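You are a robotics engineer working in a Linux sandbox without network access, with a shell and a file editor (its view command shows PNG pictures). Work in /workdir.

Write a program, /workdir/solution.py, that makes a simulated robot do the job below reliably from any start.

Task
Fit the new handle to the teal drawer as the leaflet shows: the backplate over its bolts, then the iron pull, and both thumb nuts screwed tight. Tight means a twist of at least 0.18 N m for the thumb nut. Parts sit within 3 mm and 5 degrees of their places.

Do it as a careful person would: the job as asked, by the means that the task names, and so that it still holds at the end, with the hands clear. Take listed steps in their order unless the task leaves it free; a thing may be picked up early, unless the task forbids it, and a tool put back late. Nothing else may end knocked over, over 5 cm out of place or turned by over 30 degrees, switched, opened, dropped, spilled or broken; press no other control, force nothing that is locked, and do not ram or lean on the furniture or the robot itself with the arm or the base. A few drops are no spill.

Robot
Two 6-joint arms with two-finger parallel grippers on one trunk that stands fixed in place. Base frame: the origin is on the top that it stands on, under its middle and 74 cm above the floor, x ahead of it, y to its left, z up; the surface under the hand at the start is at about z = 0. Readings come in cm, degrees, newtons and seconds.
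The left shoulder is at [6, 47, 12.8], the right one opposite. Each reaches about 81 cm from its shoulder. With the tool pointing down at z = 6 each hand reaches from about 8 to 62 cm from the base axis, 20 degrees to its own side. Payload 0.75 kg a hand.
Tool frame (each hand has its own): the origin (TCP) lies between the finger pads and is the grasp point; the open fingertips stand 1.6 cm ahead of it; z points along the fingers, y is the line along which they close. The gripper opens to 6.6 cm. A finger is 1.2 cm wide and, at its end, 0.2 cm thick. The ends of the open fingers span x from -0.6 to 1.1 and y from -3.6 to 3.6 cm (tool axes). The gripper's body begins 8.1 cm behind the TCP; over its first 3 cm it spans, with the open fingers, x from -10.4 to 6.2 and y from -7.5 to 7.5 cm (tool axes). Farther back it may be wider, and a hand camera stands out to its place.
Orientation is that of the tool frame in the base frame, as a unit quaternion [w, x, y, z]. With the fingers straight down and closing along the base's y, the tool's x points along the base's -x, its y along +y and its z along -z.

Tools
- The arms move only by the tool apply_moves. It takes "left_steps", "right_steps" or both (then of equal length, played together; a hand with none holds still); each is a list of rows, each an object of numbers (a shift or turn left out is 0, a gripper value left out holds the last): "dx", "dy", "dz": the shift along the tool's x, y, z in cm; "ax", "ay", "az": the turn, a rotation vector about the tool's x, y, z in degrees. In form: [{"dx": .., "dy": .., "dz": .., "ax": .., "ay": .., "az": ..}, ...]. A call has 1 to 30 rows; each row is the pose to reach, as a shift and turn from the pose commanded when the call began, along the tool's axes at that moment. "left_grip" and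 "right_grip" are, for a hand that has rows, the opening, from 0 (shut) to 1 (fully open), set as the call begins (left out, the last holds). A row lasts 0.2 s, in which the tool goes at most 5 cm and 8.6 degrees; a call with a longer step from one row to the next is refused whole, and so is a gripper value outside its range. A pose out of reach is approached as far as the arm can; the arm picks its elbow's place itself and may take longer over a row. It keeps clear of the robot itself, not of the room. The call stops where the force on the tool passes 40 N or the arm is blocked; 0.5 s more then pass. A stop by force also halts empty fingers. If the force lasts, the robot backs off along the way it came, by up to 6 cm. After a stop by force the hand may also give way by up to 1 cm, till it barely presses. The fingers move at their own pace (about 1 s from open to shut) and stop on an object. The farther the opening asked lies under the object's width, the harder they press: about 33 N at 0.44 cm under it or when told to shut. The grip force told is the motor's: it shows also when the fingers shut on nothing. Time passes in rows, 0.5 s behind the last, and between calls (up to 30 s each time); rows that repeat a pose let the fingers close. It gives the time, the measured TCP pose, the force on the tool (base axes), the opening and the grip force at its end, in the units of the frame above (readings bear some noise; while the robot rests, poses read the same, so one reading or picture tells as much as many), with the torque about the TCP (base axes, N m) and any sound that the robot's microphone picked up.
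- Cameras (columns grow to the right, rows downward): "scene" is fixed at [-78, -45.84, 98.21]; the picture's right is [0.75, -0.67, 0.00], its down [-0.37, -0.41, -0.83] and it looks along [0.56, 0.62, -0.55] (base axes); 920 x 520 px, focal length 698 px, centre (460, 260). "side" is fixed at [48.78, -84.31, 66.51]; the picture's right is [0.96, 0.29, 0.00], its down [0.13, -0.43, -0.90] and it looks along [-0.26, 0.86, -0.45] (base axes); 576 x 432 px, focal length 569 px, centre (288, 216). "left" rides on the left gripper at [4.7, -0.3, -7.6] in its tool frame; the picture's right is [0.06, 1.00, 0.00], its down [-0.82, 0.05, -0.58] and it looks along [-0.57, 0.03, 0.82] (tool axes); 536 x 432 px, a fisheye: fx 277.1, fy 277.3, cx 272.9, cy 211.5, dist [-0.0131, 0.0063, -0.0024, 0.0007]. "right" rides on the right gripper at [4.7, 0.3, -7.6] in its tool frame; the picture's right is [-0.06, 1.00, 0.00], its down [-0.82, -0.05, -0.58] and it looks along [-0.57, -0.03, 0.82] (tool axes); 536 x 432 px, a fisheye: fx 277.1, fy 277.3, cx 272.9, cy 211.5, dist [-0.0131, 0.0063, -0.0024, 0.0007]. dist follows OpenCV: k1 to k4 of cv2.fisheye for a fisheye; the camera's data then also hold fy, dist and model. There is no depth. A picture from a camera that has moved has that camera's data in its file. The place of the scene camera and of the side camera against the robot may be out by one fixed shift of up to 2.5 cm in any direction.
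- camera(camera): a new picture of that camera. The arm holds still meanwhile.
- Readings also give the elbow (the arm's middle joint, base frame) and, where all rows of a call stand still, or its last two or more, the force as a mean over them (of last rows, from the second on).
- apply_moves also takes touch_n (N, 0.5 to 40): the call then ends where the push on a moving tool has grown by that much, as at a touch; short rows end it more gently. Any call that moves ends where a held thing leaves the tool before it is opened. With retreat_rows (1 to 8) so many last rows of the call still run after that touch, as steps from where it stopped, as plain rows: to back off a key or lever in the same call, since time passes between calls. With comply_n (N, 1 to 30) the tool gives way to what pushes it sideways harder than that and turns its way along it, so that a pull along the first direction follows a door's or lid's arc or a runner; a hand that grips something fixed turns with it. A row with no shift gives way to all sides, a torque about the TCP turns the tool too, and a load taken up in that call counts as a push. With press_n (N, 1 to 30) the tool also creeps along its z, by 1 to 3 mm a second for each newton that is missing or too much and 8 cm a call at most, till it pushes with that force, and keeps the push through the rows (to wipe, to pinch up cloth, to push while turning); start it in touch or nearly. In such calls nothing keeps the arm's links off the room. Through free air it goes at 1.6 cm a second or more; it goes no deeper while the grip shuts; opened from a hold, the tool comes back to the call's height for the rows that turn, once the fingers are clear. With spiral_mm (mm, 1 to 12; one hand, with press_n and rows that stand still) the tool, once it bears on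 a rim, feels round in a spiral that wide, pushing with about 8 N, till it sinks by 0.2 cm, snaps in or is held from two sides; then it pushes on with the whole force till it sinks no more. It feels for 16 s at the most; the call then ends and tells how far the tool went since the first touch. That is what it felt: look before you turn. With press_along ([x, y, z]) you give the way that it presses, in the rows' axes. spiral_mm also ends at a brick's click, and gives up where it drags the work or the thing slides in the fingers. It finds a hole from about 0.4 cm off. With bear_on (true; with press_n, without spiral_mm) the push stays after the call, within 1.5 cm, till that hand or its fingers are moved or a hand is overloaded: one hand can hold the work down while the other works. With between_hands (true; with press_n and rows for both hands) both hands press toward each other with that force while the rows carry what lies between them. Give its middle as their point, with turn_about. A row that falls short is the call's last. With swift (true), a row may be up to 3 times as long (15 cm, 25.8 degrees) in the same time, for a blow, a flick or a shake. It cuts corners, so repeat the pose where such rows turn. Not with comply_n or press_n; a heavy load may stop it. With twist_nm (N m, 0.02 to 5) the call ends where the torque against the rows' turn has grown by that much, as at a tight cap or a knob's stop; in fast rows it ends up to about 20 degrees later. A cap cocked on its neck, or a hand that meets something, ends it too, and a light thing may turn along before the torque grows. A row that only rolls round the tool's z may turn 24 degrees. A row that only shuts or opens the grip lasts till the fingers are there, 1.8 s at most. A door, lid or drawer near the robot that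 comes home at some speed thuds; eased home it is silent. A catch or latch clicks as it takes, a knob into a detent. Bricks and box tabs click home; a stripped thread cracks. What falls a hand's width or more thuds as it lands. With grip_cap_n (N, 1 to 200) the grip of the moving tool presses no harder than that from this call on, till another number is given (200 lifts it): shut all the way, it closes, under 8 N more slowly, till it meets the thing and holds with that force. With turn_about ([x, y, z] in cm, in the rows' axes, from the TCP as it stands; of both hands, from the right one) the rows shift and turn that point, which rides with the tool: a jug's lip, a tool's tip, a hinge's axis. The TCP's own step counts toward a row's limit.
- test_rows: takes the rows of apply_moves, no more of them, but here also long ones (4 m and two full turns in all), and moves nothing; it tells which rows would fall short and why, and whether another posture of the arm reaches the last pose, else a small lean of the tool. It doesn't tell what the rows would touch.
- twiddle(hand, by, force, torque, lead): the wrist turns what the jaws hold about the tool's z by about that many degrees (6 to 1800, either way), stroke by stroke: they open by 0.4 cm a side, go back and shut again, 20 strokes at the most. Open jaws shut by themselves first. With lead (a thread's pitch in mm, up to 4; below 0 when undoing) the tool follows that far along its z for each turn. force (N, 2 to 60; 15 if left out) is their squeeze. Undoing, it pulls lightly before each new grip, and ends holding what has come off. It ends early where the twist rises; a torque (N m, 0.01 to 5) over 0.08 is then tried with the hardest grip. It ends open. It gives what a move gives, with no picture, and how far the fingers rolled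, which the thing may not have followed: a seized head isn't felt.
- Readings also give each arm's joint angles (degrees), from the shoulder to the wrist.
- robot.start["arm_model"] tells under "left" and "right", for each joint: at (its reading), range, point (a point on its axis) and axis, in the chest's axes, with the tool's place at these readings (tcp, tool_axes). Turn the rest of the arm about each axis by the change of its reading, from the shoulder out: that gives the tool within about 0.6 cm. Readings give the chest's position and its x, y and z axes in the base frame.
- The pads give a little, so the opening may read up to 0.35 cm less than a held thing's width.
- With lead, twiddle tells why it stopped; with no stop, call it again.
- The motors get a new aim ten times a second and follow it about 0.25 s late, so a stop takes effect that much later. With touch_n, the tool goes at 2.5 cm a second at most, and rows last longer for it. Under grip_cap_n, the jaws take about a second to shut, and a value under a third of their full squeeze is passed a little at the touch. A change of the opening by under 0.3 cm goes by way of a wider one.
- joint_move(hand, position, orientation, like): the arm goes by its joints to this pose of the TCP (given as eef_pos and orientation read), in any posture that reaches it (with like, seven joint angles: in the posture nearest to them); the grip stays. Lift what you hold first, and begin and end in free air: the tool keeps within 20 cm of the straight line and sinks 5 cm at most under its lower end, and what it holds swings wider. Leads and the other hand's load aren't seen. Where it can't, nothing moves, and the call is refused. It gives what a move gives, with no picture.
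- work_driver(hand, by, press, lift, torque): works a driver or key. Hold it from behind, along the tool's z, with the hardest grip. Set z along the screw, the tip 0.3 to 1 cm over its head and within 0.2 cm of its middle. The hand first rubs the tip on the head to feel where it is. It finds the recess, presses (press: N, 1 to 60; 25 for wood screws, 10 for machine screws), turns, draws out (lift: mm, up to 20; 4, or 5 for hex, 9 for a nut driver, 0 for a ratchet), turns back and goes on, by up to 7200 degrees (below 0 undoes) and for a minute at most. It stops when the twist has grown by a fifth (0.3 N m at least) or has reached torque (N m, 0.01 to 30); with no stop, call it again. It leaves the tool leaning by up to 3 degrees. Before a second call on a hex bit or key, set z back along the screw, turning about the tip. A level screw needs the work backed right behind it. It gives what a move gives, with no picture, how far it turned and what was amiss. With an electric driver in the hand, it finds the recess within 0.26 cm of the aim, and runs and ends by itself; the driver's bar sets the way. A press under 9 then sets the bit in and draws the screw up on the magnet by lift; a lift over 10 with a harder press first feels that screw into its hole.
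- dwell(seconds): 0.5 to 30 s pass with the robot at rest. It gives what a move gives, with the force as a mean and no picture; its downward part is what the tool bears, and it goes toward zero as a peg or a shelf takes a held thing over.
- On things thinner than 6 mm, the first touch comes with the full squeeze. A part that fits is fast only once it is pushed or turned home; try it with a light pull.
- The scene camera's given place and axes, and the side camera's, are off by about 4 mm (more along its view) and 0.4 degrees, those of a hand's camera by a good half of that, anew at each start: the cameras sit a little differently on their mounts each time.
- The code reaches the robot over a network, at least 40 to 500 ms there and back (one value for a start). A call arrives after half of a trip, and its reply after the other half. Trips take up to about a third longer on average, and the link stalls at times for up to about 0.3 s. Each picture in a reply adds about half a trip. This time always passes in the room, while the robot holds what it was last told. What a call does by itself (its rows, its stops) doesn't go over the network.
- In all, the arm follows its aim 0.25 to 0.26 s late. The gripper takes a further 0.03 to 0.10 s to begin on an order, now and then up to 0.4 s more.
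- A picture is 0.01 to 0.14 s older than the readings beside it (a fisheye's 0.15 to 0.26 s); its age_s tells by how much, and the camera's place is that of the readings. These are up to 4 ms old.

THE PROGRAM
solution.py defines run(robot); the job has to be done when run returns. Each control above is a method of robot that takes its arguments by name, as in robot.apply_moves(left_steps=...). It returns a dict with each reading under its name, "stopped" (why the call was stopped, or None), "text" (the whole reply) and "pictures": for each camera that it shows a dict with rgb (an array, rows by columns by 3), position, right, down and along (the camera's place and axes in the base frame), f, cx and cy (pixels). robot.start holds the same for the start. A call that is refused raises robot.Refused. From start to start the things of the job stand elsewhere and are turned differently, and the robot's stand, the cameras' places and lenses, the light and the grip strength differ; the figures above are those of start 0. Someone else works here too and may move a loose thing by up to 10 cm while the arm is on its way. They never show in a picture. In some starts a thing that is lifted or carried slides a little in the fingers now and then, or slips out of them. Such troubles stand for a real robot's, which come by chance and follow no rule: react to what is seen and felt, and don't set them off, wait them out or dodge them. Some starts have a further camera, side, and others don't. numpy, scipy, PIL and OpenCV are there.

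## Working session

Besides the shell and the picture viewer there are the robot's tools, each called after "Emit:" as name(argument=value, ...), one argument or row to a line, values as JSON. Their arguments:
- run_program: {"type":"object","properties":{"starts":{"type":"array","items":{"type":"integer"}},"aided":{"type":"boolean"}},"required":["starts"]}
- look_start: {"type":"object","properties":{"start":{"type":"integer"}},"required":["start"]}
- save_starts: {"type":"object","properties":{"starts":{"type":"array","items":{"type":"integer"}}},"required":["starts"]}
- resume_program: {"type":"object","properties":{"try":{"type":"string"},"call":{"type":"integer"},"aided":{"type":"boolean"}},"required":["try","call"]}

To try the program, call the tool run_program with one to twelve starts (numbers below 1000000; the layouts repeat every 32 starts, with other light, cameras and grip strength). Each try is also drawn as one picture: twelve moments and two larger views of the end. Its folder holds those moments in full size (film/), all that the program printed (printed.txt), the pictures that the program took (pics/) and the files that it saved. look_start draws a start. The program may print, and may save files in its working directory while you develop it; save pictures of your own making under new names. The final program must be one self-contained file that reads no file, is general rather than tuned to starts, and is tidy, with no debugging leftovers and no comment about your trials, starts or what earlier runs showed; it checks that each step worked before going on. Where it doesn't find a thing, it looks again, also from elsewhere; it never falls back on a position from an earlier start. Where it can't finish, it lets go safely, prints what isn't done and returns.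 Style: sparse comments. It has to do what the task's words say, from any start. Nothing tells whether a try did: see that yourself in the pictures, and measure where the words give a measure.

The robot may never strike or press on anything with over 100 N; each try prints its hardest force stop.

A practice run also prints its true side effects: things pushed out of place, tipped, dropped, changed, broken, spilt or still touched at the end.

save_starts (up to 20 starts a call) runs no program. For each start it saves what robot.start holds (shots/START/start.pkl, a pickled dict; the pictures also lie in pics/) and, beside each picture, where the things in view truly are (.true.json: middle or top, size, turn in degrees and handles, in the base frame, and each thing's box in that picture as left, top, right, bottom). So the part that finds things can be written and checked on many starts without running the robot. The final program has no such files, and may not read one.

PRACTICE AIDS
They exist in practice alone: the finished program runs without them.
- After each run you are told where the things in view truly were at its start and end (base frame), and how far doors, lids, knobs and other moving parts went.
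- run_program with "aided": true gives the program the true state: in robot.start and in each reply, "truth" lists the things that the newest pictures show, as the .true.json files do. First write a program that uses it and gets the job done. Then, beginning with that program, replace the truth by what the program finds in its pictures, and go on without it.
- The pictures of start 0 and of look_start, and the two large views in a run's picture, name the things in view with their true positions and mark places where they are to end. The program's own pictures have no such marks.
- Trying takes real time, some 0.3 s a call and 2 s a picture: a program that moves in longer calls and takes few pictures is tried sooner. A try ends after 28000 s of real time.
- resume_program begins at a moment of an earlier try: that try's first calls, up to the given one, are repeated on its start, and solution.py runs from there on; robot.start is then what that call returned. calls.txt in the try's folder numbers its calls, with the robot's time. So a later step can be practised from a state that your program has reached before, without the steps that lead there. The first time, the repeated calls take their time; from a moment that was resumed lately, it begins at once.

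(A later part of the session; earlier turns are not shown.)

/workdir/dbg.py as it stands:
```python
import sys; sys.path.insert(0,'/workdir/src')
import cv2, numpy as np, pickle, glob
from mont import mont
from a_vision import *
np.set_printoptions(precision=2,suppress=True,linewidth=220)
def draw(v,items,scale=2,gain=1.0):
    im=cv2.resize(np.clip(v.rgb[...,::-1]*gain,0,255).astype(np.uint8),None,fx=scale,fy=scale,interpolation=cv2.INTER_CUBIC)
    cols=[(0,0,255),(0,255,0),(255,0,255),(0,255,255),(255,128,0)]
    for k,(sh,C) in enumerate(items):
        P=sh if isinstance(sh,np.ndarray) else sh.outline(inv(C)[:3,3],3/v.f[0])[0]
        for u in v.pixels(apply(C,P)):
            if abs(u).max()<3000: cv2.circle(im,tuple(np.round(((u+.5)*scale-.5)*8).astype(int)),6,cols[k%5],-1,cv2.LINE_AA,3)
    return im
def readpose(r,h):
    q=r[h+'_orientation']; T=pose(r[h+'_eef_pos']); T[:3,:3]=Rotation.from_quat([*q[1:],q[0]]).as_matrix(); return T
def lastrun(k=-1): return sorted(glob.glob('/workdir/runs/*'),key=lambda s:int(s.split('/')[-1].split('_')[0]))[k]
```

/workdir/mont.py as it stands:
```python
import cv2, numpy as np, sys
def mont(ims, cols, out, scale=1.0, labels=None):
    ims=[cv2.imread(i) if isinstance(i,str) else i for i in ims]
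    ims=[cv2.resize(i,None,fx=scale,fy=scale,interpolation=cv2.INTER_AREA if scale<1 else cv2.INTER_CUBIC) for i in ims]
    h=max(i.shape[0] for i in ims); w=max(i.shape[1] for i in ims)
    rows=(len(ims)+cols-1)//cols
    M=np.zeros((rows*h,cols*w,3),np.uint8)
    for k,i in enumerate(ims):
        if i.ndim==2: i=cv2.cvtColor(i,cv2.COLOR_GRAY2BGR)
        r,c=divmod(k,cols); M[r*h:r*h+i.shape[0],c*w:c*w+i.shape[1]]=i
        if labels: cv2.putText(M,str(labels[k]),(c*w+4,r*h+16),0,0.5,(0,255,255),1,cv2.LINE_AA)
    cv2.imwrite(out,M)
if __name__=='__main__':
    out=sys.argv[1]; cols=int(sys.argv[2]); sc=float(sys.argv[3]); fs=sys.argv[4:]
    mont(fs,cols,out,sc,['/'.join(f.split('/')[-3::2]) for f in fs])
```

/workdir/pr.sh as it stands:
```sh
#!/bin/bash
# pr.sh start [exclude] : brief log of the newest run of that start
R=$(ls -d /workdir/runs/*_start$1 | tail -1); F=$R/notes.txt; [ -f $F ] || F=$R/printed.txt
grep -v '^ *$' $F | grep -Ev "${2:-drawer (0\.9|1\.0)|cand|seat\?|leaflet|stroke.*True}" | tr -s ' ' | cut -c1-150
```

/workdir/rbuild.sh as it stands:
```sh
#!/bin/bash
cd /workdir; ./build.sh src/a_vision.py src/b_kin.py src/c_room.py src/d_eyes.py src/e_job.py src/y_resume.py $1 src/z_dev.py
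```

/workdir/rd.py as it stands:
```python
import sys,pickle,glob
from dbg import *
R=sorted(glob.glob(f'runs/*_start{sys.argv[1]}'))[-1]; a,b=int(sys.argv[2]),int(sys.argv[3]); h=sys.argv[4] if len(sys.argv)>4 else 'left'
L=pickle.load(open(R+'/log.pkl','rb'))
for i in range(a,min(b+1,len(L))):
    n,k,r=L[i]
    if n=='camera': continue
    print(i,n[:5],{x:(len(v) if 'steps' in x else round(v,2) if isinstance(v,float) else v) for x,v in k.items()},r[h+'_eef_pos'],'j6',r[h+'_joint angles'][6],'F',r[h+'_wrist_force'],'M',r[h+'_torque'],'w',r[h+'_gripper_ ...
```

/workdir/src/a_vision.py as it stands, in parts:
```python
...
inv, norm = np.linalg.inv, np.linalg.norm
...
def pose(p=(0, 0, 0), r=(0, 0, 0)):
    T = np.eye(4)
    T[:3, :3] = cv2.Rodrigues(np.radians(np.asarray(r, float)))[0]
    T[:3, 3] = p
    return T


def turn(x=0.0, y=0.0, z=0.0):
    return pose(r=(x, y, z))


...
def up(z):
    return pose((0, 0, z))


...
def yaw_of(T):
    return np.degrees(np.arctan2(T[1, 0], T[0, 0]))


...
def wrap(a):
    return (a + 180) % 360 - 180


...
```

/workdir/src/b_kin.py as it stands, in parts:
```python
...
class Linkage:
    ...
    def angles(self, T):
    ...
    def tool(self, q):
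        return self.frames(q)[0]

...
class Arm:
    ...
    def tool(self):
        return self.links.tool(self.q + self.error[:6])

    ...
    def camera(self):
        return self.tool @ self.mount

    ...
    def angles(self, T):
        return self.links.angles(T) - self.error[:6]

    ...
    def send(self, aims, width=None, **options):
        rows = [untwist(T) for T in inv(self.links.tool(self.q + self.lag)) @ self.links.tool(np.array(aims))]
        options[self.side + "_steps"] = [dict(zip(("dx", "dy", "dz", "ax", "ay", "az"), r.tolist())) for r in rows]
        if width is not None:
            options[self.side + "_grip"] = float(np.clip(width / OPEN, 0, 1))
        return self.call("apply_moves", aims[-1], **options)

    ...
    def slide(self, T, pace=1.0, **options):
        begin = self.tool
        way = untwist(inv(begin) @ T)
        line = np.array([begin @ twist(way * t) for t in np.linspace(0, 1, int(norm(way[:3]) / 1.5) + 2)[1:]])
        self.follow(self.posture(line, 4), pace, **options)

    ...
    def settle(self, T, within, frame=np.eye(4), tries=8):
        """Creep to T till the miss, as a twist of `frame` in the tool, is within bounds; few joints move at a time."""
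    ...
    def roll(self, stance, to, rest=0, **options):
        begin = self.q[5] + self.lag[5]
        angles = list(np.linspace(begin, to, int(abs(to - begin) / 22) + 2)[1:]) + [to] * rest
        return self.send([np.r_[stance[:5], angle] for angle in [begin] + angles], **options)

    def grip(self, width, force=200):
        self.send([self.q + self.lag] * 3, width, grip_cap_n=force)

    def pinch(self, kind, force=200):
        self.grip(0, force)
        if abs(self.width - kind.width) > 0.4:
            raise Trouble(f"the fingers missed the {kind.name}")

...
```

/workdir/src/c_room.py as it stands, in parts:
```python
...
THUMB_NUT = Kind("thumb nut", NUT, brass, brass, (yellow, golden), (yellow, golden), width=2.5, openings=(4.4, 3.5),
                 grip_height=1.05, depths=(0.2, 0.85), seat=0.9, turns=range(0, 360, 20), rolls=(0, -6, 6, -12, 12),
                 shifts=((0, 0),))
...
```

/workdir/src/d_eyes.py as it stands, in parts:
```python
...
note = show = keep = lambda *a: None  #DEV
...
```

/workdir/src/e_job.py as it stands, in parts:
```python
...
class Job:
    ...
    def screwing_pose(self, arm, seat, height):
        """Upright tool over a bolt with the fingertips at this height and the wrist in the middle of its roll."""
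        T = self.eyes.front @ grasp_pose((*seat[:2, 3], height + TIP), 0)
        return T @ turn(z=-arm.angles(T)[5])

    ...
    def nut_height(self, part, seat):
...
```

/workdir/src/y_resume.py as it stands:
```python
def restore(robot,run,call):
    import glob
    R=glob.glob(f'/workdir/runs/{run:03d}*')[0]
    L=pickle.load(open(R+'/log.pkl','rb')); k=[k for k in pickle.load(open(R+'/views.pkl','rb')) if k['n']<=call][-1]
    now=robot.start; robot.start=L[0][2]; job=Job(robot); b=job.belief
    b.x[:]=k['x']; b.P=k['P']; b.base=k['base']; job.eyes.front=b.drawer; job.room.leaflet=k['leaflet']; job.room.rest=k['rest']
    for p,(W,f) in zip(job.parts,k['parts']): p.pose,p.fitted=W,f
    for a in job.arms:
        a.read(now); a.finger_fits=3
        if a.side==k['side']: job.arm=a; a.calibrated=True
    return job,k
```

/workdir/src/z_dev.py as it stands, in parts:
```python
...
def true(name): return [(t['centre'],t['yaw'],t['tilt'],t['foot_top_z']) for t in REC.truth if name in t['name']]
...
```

```bash
cd /workdir && sed -i "s|R=glob.glob(f'/workdir/runs/{run:03d}\*')\[0\]|R=f'/workdir/runs/{run}'|" src/y_resume.py; cat > src/x1.py <<'E'
def run(robot):
    job,k=restore(robot,'024_start4',56); arm=job.arm
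    def tell(tag):
        r=robot.camera(camera='left'); note(tag,arm.tool[:3,3],arm.q[:2],arm.width,true('iron pull'))
    tell('start')
    for k in range(7):
        arm.slide(up(2)@arm.tool,1); tell('up')
    robot.camera(camera='scene')
E
./rbuild.sh src/x1.py && echo ok
```

```text
ok
```

Emit:
resume_program(
  try="024_start4",
  call=52,
  aided=true,
)

```text
start 4: the program ran to its end; ended at 121 s after 16 calls; force stops 0; side effects: dp pull is still touched; picture: runs/025_start4/film.png
truly, at the start (base frame, cm): painted drawer middle [31.0, 11.9, 8.5], turned -75.0 degrees; enamel backplate middle [40.3, 36.6, 1.6], turned 9.0 degrees; iron pull middle [23.4, 45.8, 2.0], turned -174.0 degrees; thumb nut middle [31.6, -14.8, 0.8], turned -94.0 degrees; thumb nut middle [15.5, 4.5, 0.8], turned -30.0 degrees; wooden rest middle [40.3, 36.6, 0.7], turned -81.0 degrees; covered button middle [31.7, -32.3, 2.1], turned 90.0 degrees; padded ottoman lid middle [34.5, -60.0, 2.5], turned -90.0 degrees; covered button middle [26.1, -32.3, 2.1], turned 90.0 degrees; covered button middle [37.3, -32.3, 2.1], turned 90.0 degrees; covered button middle [31.7, -26.7, 2.1], turned 90.0 degrees; button block middle [34.5, -29.5, 1.1], turned -90.0 degrees; covered button middle [26.1, -26.7, 2.1], turned 90.0 degrees; covered button middle [37.3, -26.7, 2.1], turned 90.0 degrees; covered button middle [42.9, -26.7, 2.1], turned 90.0 degrees; leaflet middle [61.9, -60.0, 13.3], turned -90.0 degrees
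truly, at the end (base frame, cm): painted drawer middle [31.0, 11.9, 8.5], turned -75.0 degrees; enamel backplate middle [30.9, 12.0, 15.2], turned -75.0 degrees; iron pull middle [23.4, 43.0, 20.8], turned 177.0 degrees; thumb nut middle [31.6, -14.8, 0.8], turned -94.0 degrees; thumb nut middle [15.5, 4.5, 0.8], turned -30.0 degrees; wooden rest middle [40.3, 36.6, 0.7], turned -81.0 degrees; covered button middle [31.7, -32.3, 2.1], turned 90.0 degrees; padded ottoman lid middle [34.5, -60.0, 2.5], turned -90.0 degrees; covered button middle [26.1, -32.3, 2.1], turned 90.0 degrees; covered button middle [37.3, -32.3, 2.1], turned 90.0 degrees; covered button middle [31.7, -26.7, 2.1], turned 90.0 degrees; button block middle [34.5, -29.5, 1.1], turned -90.0 degrees; covered button middle [26.1, -26.7, 2.1], turned 90.0 degrees; covered button middle [37.3, -26.7, 2.1], turned 90.0 degrees; covered button middle [42.9, -26.7, 2.1], turned 90.0 degrees; leaflet middle [61.9, -60.0, 13.3], turned -90.0 degrees
```

```bash
cd /workdir && ./pr.sh 4
```

```text
1 start [23.26 44.81 6.13] [-28.69 -5.54] 1.34 [([23.4, 44.4, 4.7], -174.0, 1, [2.7, 6.7])]
3 up [23.24 44.57 8.32] [-29.01 -9.14] 1.26 [([23.6, 44.0, 7.2], -179.0, 17, [2.6, 11.8])]
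5 up [23.26 44.35 10.58] [-29.42 -12.1 ] 1.24 [([23.8, 43.7, 9.7], 176.0, 30, [3.4, 16.1])]
7 up [23.22 44.26 12.81] [-29.53 -14.73] 1.24 [([23.7, 43.6, 11.9], 176.0, 31, [5.5, 18.4])]
9 up [23.21 44.1 15.05] [-29.81 -16.69] 1.24 [([23.7, 43.4, 14.2], 176.0, 31, [7.7, 20.6])]
11 up [23.2 43.94 17.27] [-30.08 -18.23] 1.24 [([23.7, 43.2, 16.4], 176.0, 31, [9.9, 22.9])]
13 up [23.07 43.87 19.47] [-30.51 -19.62] 1.24 [([23.6, 43.1, 18.6], 176.0, 32, [12.0, 25.2])]
15 up [22.9 43.81 21.66] [-30.91 -20.64] 1.24 [([23.4, 43.0, 20.8], 177.0, 33, [14.2, 27.5])]
cpu 0
```

```bash
cd /workdir && echo 11; ./pr.sh 11 | grep -E 'wrench|screw|on bolt (0\.[5-9]|1)|stroke' | cut -c1-125; echo 8; ./pr.sh 8 | awk '$1>=215 && $1<=285' | cut -c1-130; echo 13; ./pr.sh 13 'cand' | awk '$1>=140 && $1<=170' | cut -c1-130
```

```text
11
122 screw right -130 130 -8.03
125 on bolt 0.8 0.17 [-0.08 0.02 1.47 0.08 0.18 0. ]
128 on bolt 0.88 0.18 [-0.09 0.03 1.51 -0.13 0.04 0. ]
166 stroke 203 False -0.14 2.56 [-8.26 -0.08 1.33] [([30.8, -7.7, 16.7], 67.0, 0)]
170 on bolt 0.9 0.12 [-0.1 0.05 0.94 0.16 0.09 0. ]
175 wrench [0.07 0.12 0.16] 2.18 2.48 [-7.98 -0.29 1.02] [([30.8, -7.7, 16.7], 63.0, 0)]
184 wrench [0.21 0.19 0.23] 1.96 2.48 [-8.06 -0.36 1.09] [([30.8, -7.7, 16.7], 58.0, 0)]
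194 wrench [0.15 0.15 0.21] 2.19 2.48 [-8.12 -0.14 1.12] [([30.7, -7.8, 16.7], 57.0, 0)]
208 wrench [0.19 0.15 0.11] 1.49 2.48 [-8.09 -0.18 0.99] [([30.6, -8.0, 16.7], 56.0, 0)]
218 wrench [0.1 0.17 0.24] 2.27 2.48 [-8.18 -0.14 1.03] [([30.6, -8.0, 16.7], 56.0, 0)]
226 wrench [0.23 0.17 0.12] 1.85 2.48 [-8.32 -0.45 1.07] [([30.6, -8.0, 16.7], 55.0, 0)]
234 wrench [0.21 0.15 0.15] 1.83 2.48 [-8.09 -0.28 1.19] [([30.6, -8.0, 16.7], 55.0, 0)]
245 wrench [0.08 0.17 0.24] 2.2 2.44 [-8.17 -0.27 1.09] [([30.6, -8.0, 16.7], 54.0, 0)]
256 wrench [0.19 0.19 0.11] 1.73 2.48 [-8.31 -0.22 1.1 ] [([30.5, -8.0, 16.7], 53.0, 0)]
264 wrench [0.22 0.16 0.09] 1.43 2.48 [-8.06 -0.22 1.1 ] [([30.5, -8.0, 16.7], 53.0, 0)]
268 on bolt 0.88 0.1 [-0.07 0.05 0.93 -0.13 0.15 0. ]
297 screw left -130 130 46.83
303 on bolt 0.88 0.22 [ 0.02 -0.04 1.52 0.31 0.05 0. ]
306 on bolt 0.88 0.18 [ 0.03 -0.06 1.55 0.05 0.3 0. ]
343 stroke 164 False -0.1 2.52 [8.04 0.01 1.23] [([22.0, 5.5, 16.7], -87.0, 0)]
347 on bolt 0.85 0.15 [ 0.04 -0.05 0.96 0.13 0.53 0. ]
354 wrench [0.18 0.22 0.28] 2.26 2.48 [7.94 0.34 1. ] [([22.0, 5.5, 16.7], -94.0, 0)]
362 wrench [0.28 0.22 0.16] 1.84 2.48 [8.01 0.31 1.08] [([22.0, 5.5, 16.7], -96.0, 0)]
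370 wrench [0.15 0.14 0.14] 1.76 2.48 [8.06 0.16 1.07] [([22.0, 5.5, 16.7], -96.0, 0)]
378 wrench [0.12 0.16 0.22] 2.29 2.48 [7.98 0.26 1.1 ] [([22.0, 5.5, 16.7], -97.0, 0)]
386 wrench [0.22 0.28 0.17] 1.83 2.48 [7.96 0.08 1.11] [([22.2, 5.6, 16.7], -99.0, 0)]
390 on bolt 0.79 0.13 [ 0.04 -0.06 0.96 0.35 0. 0. ]
8
217 on bolt 0.74 0.12 [ 0.05 0.05 0.95 0. 0.36 -0. ]
224 drawer 0.4 75 0 0 True [ 0.75 4.25 -2.22 5.33 -0.72 1.48]
224 drawer 0.47 83 0 1 True [ 1.7 4.17 -2.42 4.37 0.64 0. ]
224 ^^^ the drawer is not where it was [([31.8, 10.1, 15.2], -104.0, 0), ([31.8, 9.9, 17.4], 77.0, 0), ([34.9, -12.9, 0.8], 13.0, 
230 calibrated right [ 0.85 0.04 -0.23 -1.41 -1.92 -0.83 0.05 0.14 0.43 -0.16 -0.05 0.05] [32.46 9.9 14.95 0. 0.01 76.82]
233 on bolt 0.13 -0.02 [ 0. 0.01 1.28 -0.01 0. -0. ]
233 plan thumb nut 1.85 right [ 0.37 -0.13 1.69 2.09 11.88 -19.93] 4.4
236 part thumb nut 0.8 [-0.03 0.16 0. 0. -0. 0. ]
239 part thumb nut 0.77 [ 0.06 0.01 0.02 -0.01 -0.05 0. ]
242 part thumb nut 0.81 [ 0.06 -0.02 0.03 -0.02 -0.05 0. ]
243 grasped 2.46 [ 0.01 -0. -1.74 -2.28 -11.98 19.97]
244 site [ 30.64 2.11 16.5 -0.01 -0. -143.18]
248 held 0.92 0.06 [ -0.08 0.02 -1.65 -1.74 -11.7 19.9 ]
251 held 0.92 0.09 [ -0.09 0.03 -1.62 -1.38 -13.35 19.9 ]
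251 holes [0.09 0.09 2.38] -2.4 [([29.9, 2.4, 18.2], -130.0, 0), ([33.7, 17.8, 16.7], -135.0, 0)]
258 held 0.71 0.03 [ -0.04 -0.01 -1.72 -2.12 -11.42 19.94]
258 holes [0. 0.02 1.4 ] -0.32 [([30.0, 2.2, 17.3], -130.0, 0), ([33.7, 17.8, 16.7], -135.0, 0)]
260 screw left -130 130 -16.69
266 on bolt 0.68 0.11 [-0.01 0.01 1.4 -0.56 0.06 0. ]
269 on bolt 0.69 0.08 [-0.02 0.04 1.45 -0.29 0.11 -0. ]
273 stroke 11 False -0.02 2.34 [-8.54 0.16 0.89] [([30.0, 2.2, 17.3], -121.0, 0)]
277 drawer 0.02 23 0 0 False [-0.14 -0.04 0.01 -0.02 0.03 -0.09]
277 drawer 0.32 56 0 4 True [ 1.11 -0.98 -0. -0.03 0.02 5.66]
279 ^^^ the drawer is not where it was [([33.0, 9.5, 15.2], -99.0, 0), ([32.9, 9.3, 17.4], 81.0, 0), ([31.7, 1.5, 17.3], -116.0, 0
279 screw left -130 130 -16.34
282 drawer 0.08 40 0 1 False [ 0.17 -0.39 0.01 -0.04 -0.05 -0.69]
282 drawer 0.87 197 5 0 True [-0.33 -1.25 -0.04 0.12 0.01 4.64]
282 on bolt 0.66 0.09 [ 0. -0. 1.32 -0.18 0.5 -0. ]
285 on bolt 0.65 0.15 [ 0.02 0.04 1.45 -0.27 0.36 0. ]
13
143 stroke 260 True -0.02 2.51 [-8.18 0.12 1.1 ] [([15.4, -7.5, 16.9], 156.0, 0)]
147 stroke 259 True 0.07 2.55 [-8.21 0.05 1.07] [([15.4, -7.6, 16.8], -102.0, 0)]
151 stroke 259 True -0.0 2.51 [-8.28 0.15 1.17] [([15.3, -7.6, 16.8], 3.0, 1)]
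155 ! apply_moves stopped in row 12 (right hand): the held thing left the tool; the commanded pose is now the measured one
155 stroke 212 False -0.01 0.87 [-9.33 0.37 1.17] [([16.0, -7.6, 16.7], -116.0, 0)]
159 drawer 1.0 162 2 0 False [ 0.47 -0.15 -0.05 -0.13 0.12 -0.47]
159 on bolt 0.91 0.13 [-0.05 -0.05 1. -0.11 -0.25 0. ]
165 wrench [0.22 0.21 0.1 ] 0.97 2.48 [-7.73 0.37 1.06] [([16.0, -7.5, 16.7], -125.0, 0)]
```

```bash
cd /workdir && python3 rd.py 8 267 276 left; python3 rd.py 13 148 156 right; python3 rd.py 11 171 196 right | grep -v "'right_steps': 1}"; R=runs/024_start8;  python3 mont.py v/a.png 3 0.62 $(ls $R/d224*|tail -1) $R/d269*nut* $(ls $R/d277*|tail -1)
```

```text
267 apply {'left_steps': 7} [30.42, 2.05, 17.47] j6 16.8 F [8.2, -14.7, 3.1] M [0.19, -0.02, 0.02] w 3.68 0.0
268 dwell {'seconds': 0.5} [30.41, 2.06, 17.47] j6 16.8 F [8.1, -15.9, 4.5] M [0.24, 0.03, 0.0] w 3.68 0.0
270 apply {'left_steps': 1} [30.35, 2.17, 17.61] j6 16.8 F [7.3, -14.5, 2.4] M [-0.11, -0.17, 0.01] w 3.68 0.1
271 apply {'left_steps': 7} [30.48, 2.12, 17.45] j6 129.9 F [2.4, -5.2, 1.9] M [-0.04, 0.01, 0.01] w 3.68 0.1
272 apply {'grip_cap_n': 11, 'left_steps': 3, 'left_grip': 0.0} [30.14, 2.01, 17.42] j6 130.0 F [1.5, -4.1, 2.8] M [0.08, 0.14, -0.05] w 2.36 10.6
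273 apply {'twist_nm': 0.09, 'left_steps': 13} [29.91, 1.81, 17.42] j6 119.1 F [-0.3, 0.7, 0.2] M [-0.01, 0.13, -0.02] w 2.34 10.9
274 apply {'grip_cap_n': 200, 'left_steps': 3, 'left_grip': 0.55} [30.03, 1.9, 17.43] j6 119.5 F [0.5, -0.7, 0.7] M [-0.18, -0.09, -0.02] w 3.64 0.0
275 apply {'left_steps': 6} [29.51, 2.1, 17.19] j6 17.4 F [-4.8, 4.1, -4.7] M [-0.19, 0.0, 0.03] w 3.6 0.0
276 dwell {'seconds': 0.5} [29.52, 2.15, 17.24] j6 17.2 F [-4.8, 5.3, -4.9] M [-0.2, -0.03, 0.05] w 3.6 0.1
148 apply {'grip_cap_n': 200, 'right_steps': 3, 'right_grip': 0.55} [15.54, -7.85, 17.62] j6 129.9 F [-0.2, -2.9, -2.5] M [0.17, -0.09, 0.03] w 3.56 0.0
149 apply {'right_steps': 13} [15.59, -7.88, 17.64] j6 -129.5 F [-0.8, 0.3, -0.4] M [-0.03, 0.06, 0.04] w 3.56 0.2
150 apply {'grip_cap_n': 11, 'right_steps': 3, 'right_grip': 0.0} [15.53, -7.87, 17.65] j6 -129.9 F [-1.2, -3.4, 0.1] M [0.21, -0.13, -0.03] w 2.51 9.3
151 apply {'twist_nm': 0.09, 'right_steps': 13} [15.24, -7.72, 17.68] j6 129.4 F [-0.9, 0.8, -0.5] M [-0.07, 0.11, 0.0] w 2.51 8.5
152 apply {'grip_cap_n': 200, 'right_steps': 3, 'right_grip': 0.55} [15.51, -7.82, 17.68] j6 129.8 F [-0.5, 2.0, 0.1] M [0.08, -0.02, 0.02] w 3.6 0.1
153 apply {'right_steps': 13} [15.62, -7.88, 17.65] j6 -129.3 F [1.2, 1.8, 0.1] M [-0.05, 0.11, -0.01] w 3.6 0.0
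154 apply {'grip_cap_n': 11, 'right_steps': 3, 'right_grip': 0.0} [15.42, -7.8, 17.67] j6 -129.7 F [-2.0, 0.2, -0.7] M [-0.06, -0.07, -0.01] w 2.52 8.8
155 apply {'twist_nm': 0.09, 'right_steps': 13} [14.19, -7.58, 17.68] j6 82.4 F [-0.6, -2.1, -2.2] M [0.17, -0.06, -0.02] w 0.87 0.3
156 apply {'grip_cap_n': 200, 'right_steps': 3, 'right_grip': 0.55} [14.1, -7.6, 17.66] j6 82.4 F [0.3, -0.5, -0.4] M [0.04, 0.01, -0.01] w 3.57 0.0
172 apply {'grip_cap_n': 200, 'right_steps': 3, 'right_grip': 0.0} [30.9, -7.64, 17.9] j6 -8.5 F [-4.2, -7.8, 0.5] M [0.21, -0.26, -0.03] w 2.48 23.8
173 apply {'right_steps': 4} [30.93, -7.65, 17.89] j6 -3.2 F [3.9, 4.4, 8.2] M [-0.33, 0.1, 0.08] w 2.48 24.2
174 apply {'right_steps': 4} [30.95, -7.65, 17.88] j6 1.2 F [-0.9, -2.4, 1.7] M [0.1, 0.0, 0.12] w 2.48 24.5
175 apply {'right_steps': 4} [30.97, -7.66, 17.87] j6 6.0 F [-4.9, -6.7, 0.2] M [0.27, -0.1, 0.15] w 2.48 24.7
176 apply {'grip_cap_n': 200, 'right_steps': 3, 'right_grip': 0.55} [30.99, -7.64, 17.87] j6 6.0 F [1.7, 5.1, 2.8] M [-0.28, 0.04, 0.02] w 3.56 0.1
177 apply {'right_steps': 2} [30.9, -7.6, 17.84] j6 -8.4 F [-3.5, -5.3, -0.9] M [0.1, 0.02, -0.03] w 3.56 0.1
178 apply {'right_steps': 2} [30.89, -7.59, 17.84] j6 -1.2 F [-0.9, -0.6, -0.5] M [0.0, -0.14, 0.03] w 3.56 0.0
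181 apply {'grip_cap_n': 200, 'right_steps': 3, 'right_grip': 0.0} [30.88, -7.69, 17.99] j6 3.7 F [2.7, 3.5, 7.1] M [-0.32, 0.08, -0.02] w 2.48 24.1
182 apply {'right_steps': 4} [30.92, -7.67, 17.98] j6 8.2 F [-1.4, -3.9, 1.8] M [-0.1, 0.05, 0.21] w 2.48 23.8
183 apply {'right_steps': 4} [30.98, -7.71, 17.95] j6 13.5 F [-0.9, -2.5, 2.4] M [0.04, 0.08, 0.19] w 2.48 24.0
184 apply {'right_steps': 4} [31.06, -7.68, 17.93] j6 18.5 F [-2.2, -4.4, 0.1] M [0.24, -0.09, 0.22] w 2.48 24.3
185 apply {'grip_cap_n': 200, 'right_steps': 3, 'right_grip': 0.55} [31.05, -7.67, 17.93] j6 18.6 F [2.0, 3.2, 1.8] M [-0.2, 0.03, -0.03] w 3.56 0.1
186 apply {'right_steps': 2} [30.97, -7.69, 17.74] j6 4.0 F [-1.9, -1.6, -0.1] M [0.06, -0.06, -0.04] w 3.56 0.0
187 apply {'right_steps': 2} [30.86, -7.74, 17.79] j6 10.9 F [0.0, 0.1, -3.6] M [0.02, -0.13, 0.01] w 3.56 0.1
191 apply {'grip_cap_n': 200, 'right_steps': 3, 'right_grip': 0.0} [30.89, -7.79, 17.95] j6 15.9 F [4.9, 5.8, -0.4] M [0.07, 0.0, 0.0] w 2.48 23.7
192 apply {'right_steps': 4} [30.89, -7.8, 17.94] j6 20.4 F [4.8, 7.1, -0.7] M [-0.06, 0.15, 0.15] w 2.48 23.9
193 apply {'right_steps': 4} [30.89, -7.82, 17.94] j6 25.8 F [6.1, 7.5, 0.7] M [0.0, 0.15, 0.15] w 2.48 24.1
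194 apply {'right_steps': 4} [30.91, -7.85, 17.97] j6 30.3 F [0.6, 1.1, -1.6] M [0.1, -0.23, 0.2] w 2.48 24.1
195 apply {'grip_cap_n': 200, 'right_steps': 3, 'right_grip': 0.55} [30.72, -7.77, 18.0] j6 31.8 F [0.3, -0.3, -4.0] M [0.27, -0.06, 0.01] w 3.56 0.1
196 apply {'right_steps': 2} [30.85, -7.81, 18.01] j6 16.1 F [2.9, 3.7, -1.6] M [-0.09, -0.01, -0.01] w 3.56 0.1
```

View /workdir/v/a.png

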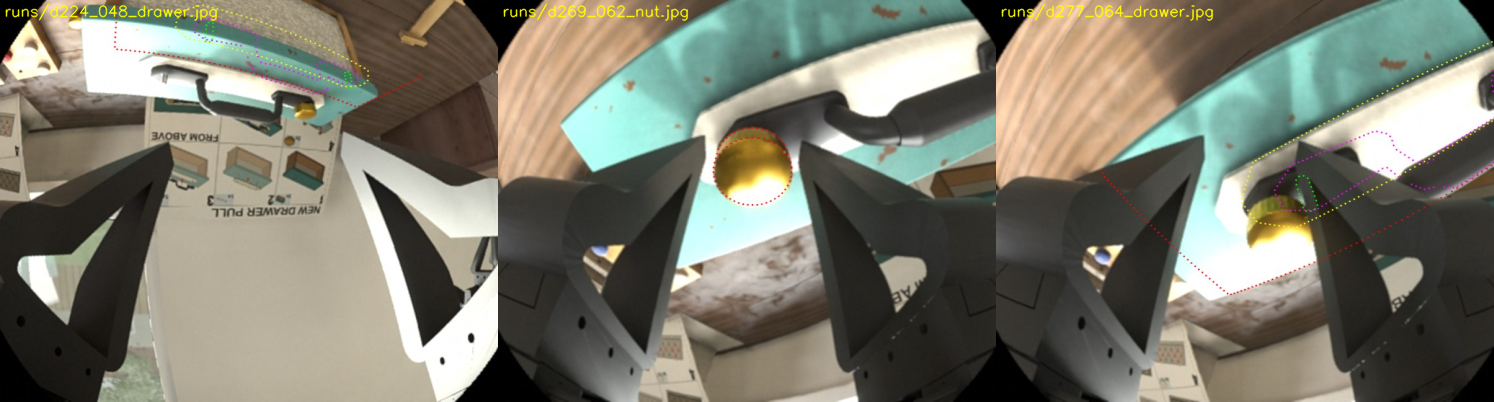

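```bash
cd /workdir && cat > src/x1.py <<'E'
def run(robot):
    job,k=restore(robot,'024_start11',170); arm=job.arm; part=job.parts[2]; seat=pose((-8,0,1.55))
    def tell(tag,*a):
        job.nut_height(part,seat); note('>>',tag,*a,[t[:3] for t in true('thumb') if t[0][2]>10])
    along=yaw_of(inv(job.screwing_pose(arm,seat,0))@job.eyes.front); along=min(wrap(along+np.array([0,180])),key=abs); note('>> along',along)
    def stroke(h,x,at,by,step,lean=(0,0),n=1):
        T=job.screwing_pose(arm,seat,h)@turn(z=at)@pose((-x,0,0))@up(.8)@turn(*lean)@up(-.8)
        arm.roll(arm.q+arm.lag,arm.angles(T)[5]); arm.settle(T,(0.08,0.08,0.1,0.8,0.8,3),up(1.2)); st=arm.q+arm.lag; arm.pinch(THUMB_NUT); w=arm.width; tw=[]
        for i in range(n):
            a0=st[5]+i*by; arm.send([np.r_[st[:5],a] for a in np.linspace(a0,a0+by,int(np.ceil(by/step))+1)[1:]]); tw.append(arm.torque)
        arm.grip(3.6); arm.roll(st,st[5]); tell((h,x,round(at),by,step,lean),w,np.array(tw))
    tell('start')
    for i in range(3): stroke(1.1,.22,-8+12*i,5,5,n=3)
    for i in range(2): stroke(1.1,.22,-8+12*i,22,22)
    for i in range(2): stroke(1.1,.22,-8+12*i,22,1)
    for i in range(2): stroke(1.6,.3,-8+12*i,8,8,n=3)
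    for i in range(2): stroke(1.35,.3,-8+12*i,8,8,n=3)
    for i in range(2): stroke(1.2,.22,-8+12*i,8,8,(5,0),n=3)
    for i in range(2): stroke(1.2,.22,-8+12*i,8,8,(0,12),n=3)
    stroke(1.2,.22,along-10,8,8,n=2)
    for i in range(2): stroke(0.65,.1,along-10,8,8,n=2)
    arm.slide(job.screwing_pose(arm,seat,1.2)@turn(z=along))
E
./rbuild.sh src/x1.py && echo ok
```

```text
ok
```

Emit:
resume_program(
  try="024_start11",
  call=170,
  aided=true,
)

```text
start 11: the program ran to its end; ended at 501 s after 196 calls; force stops 0; side effects: none; picture: runs/026_start11/film.png
truly, at the start (base frame, cm): painted drawer middle [26.3, -1.0, 8.5], turned -57.0 degrees; enamel backplate middle [21.9, 25.0, 1.6], turned -5.0 degrees; iron pull middle [24.6, 38.1, 2.0], turned 2.0 degrees; thumb nut middle [42.9, -25.7, 0.8], turned 28.0 degrees; thumb nut middle [32.1, -24.2, 0.8], turned 76.0 degrees; wooden rest middle [21.9, 25.0, 0.7], turned -95.0 degrees; covered button middle [26.1, -36.7, 2.1], turned 90.0 degrees; covered button middle [31.7, -36.7, 2.1], turned 90.0 degrees; covered button middle [37.3, -36.7, 2.1], turned 90.0 degrees; covered button middle [42.9, -36.7, 2.1], turned 90.0 degrees; leaflet middle [61.4, -5.3, 13.3], turned -89.0 degrees; button block middle [34.5, -39.5, 1.1], turned -90.0 degrees; covered button middle [26.1, -42.3, 2.1], turned 90.0 degrees; covered button middle [31.7, -42.3, 2.1], turned 90.0 degrees; covered button middle [37.3, -42.3, 2.1], turned 90.0 degrees
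truly, at the end (base frame, cm): painted drawer middle [26.1, -1.2, 8.5], turned -57.0 degrees; enamel backplate middle [26.1, -1.1, 15.2], turned -57.0 degrees; iron pull middle [26.1, -1.2, 17.4], turned -57.0 degrees; thumb nut middle [42.9, -25.7, 0.8], turned 28.0 degrees; thumb nut middle [30.4, -7.9, 16.7], turned 49.0 degrees; leaflet middle [61.4, -5.3, 13.3], turned -89.0 degrees; covered button middle [31.7, -36.7, 2.1], turned 90.0 degrees; covered button middle [26.1, -36.7, 2.1], turned 90.0 degrees; covered button middle [37.3, -36.7, 2.1], turned 90.0 degrees; covered button middle [42.9, -36.7, 2.1], turned 90.0 degrees; button block middle [34.5, -39.5, 1.1], turned -90.0 degrees; covered button middle [31.7, -42.3, 2.1], turned 90.0 degrees; covered button middle [26.1, -42.3, 2.1], turned 90.0 degrees; wooden rest middle [21.9, 25.0, 0.7], turned -95.0 degrees; covered button middle [37.3, -42.3, 2.1], turned 90.0 degrees
```

```bash
cd /workdir && ./pr.sh 11 'drawer|on bolt'
```

```text
0 >> along -68.11
2 >> start [([30.8, -7.7, 16.7], 67.0, 0)]
12 >> (1.1, 0.22, -8, 5, 5, (0, 0)) 2.48 [0.08 0.16 0.17] [([30.8, -7.7, 16.7], 64.0, 0)]
26 >> (1.1, 0.22, 4, 5, 5, (0, 0)) 2.48 [0.19 0.24 0.25] [([30.8, -7.7, 16.7], 55.0, 0)]
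40 >> (1.1, 0.22, 16, 5, 5, (0, 0)) 2.48 [0.21 0.17 0.18] [([30.6, -7.8, 16.7], 54.0, 0)]
48 >> (1.1, 0.22, -8, 22, 22, (0, 0)) 2.48 [0.13] [([30.6, -7.8, 16.7], 54.0, 0)]
57 >> (1.1, 0.22, 4, 22, 22, (0, 0)) 2.48 [0.18] [([30.6, -7.8, 16.7], 54.0, 0)]
69 >> (1.1, 0.22, -8, 22, 1, (0, 0)) 2.48 [0.1] [([30.6, -7.8, 16.7], 53.0, 0)]
78 >> (1.1, 0.22, 4, 22, 1, (0, 0)) 2.48 [0.18] [([30.6, -7.8, 16.7], 53.0, 0)]
88 >> (1.6, 0.3, -8, 8, 8, (0, 0)) 2.48 [0.21 0.12 0.18] [([30.6, -7.8, 16.7], 53.0, 0)]
97 >> (1.6, 0.3, 4, 8, 8, (0, 0)) 2.52 [0.09 0.24 0.16] [([30.6, -7.8, 16.7], 52.0, 0)]
109 >> (1.35, 0.3, -8, 8, 8, (0, 0)) 2.48 [0.23 0.15 0.17] [([30.6, -7.8, 16.7], 52.0, 0)]
118 >> (1.35, 0.3, 4, 8, 8, (0, 0)) 2.52 [0.08 0.25 0.2 ] [([30.6, -7.8, 16.7], 52.0, 0)]
133 >> (1.2, 0.22, -8, 8, 8, (5, 0)) 2.52 [0.22 0.14 0.16] [([30.6, -7.8, 16.7], 51.0, 0)]
144 >> (1.2, 0.22, 4, 8, 8, (5, 0)) 2.52 [0.12 0.21 0.17] [([30.5, -7.9, 16.7], 51.0, 0)]
156 >> (1.2, 0.22, -8, 8, 8, (0, 12)) 2.48 [0.27 0.19 0.14] [([30.5, -7.8, 16.7], 51.0, 0)]
166 >> (1.2, 0.22, 4, 8, 8, (0, 12)) 2.52 [0.14 0.2 0.22] [([30.5, -7.8, 16.7], 50.0, 0)]
176 >> (1.2, 0.22, -78, 8, 8, (0, 0)) 2.52 [0.2 0.21] [([30.4, -7.9, 16.7], 50.0, 0)]
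187 >> (0.65, 0.1, -78, 8, 8, (0, 0)) 2.48 [0.18 0.25] [([30.5, -7.9, 16.7], 50.0, 0)]
195 >> (0.65, 0.1, -78, 8, 8, (0, 0)) 2.48 [0.2 0.22] [([30.4, -7.9, 16.7], 49.0, 0)]
cpu 3
```

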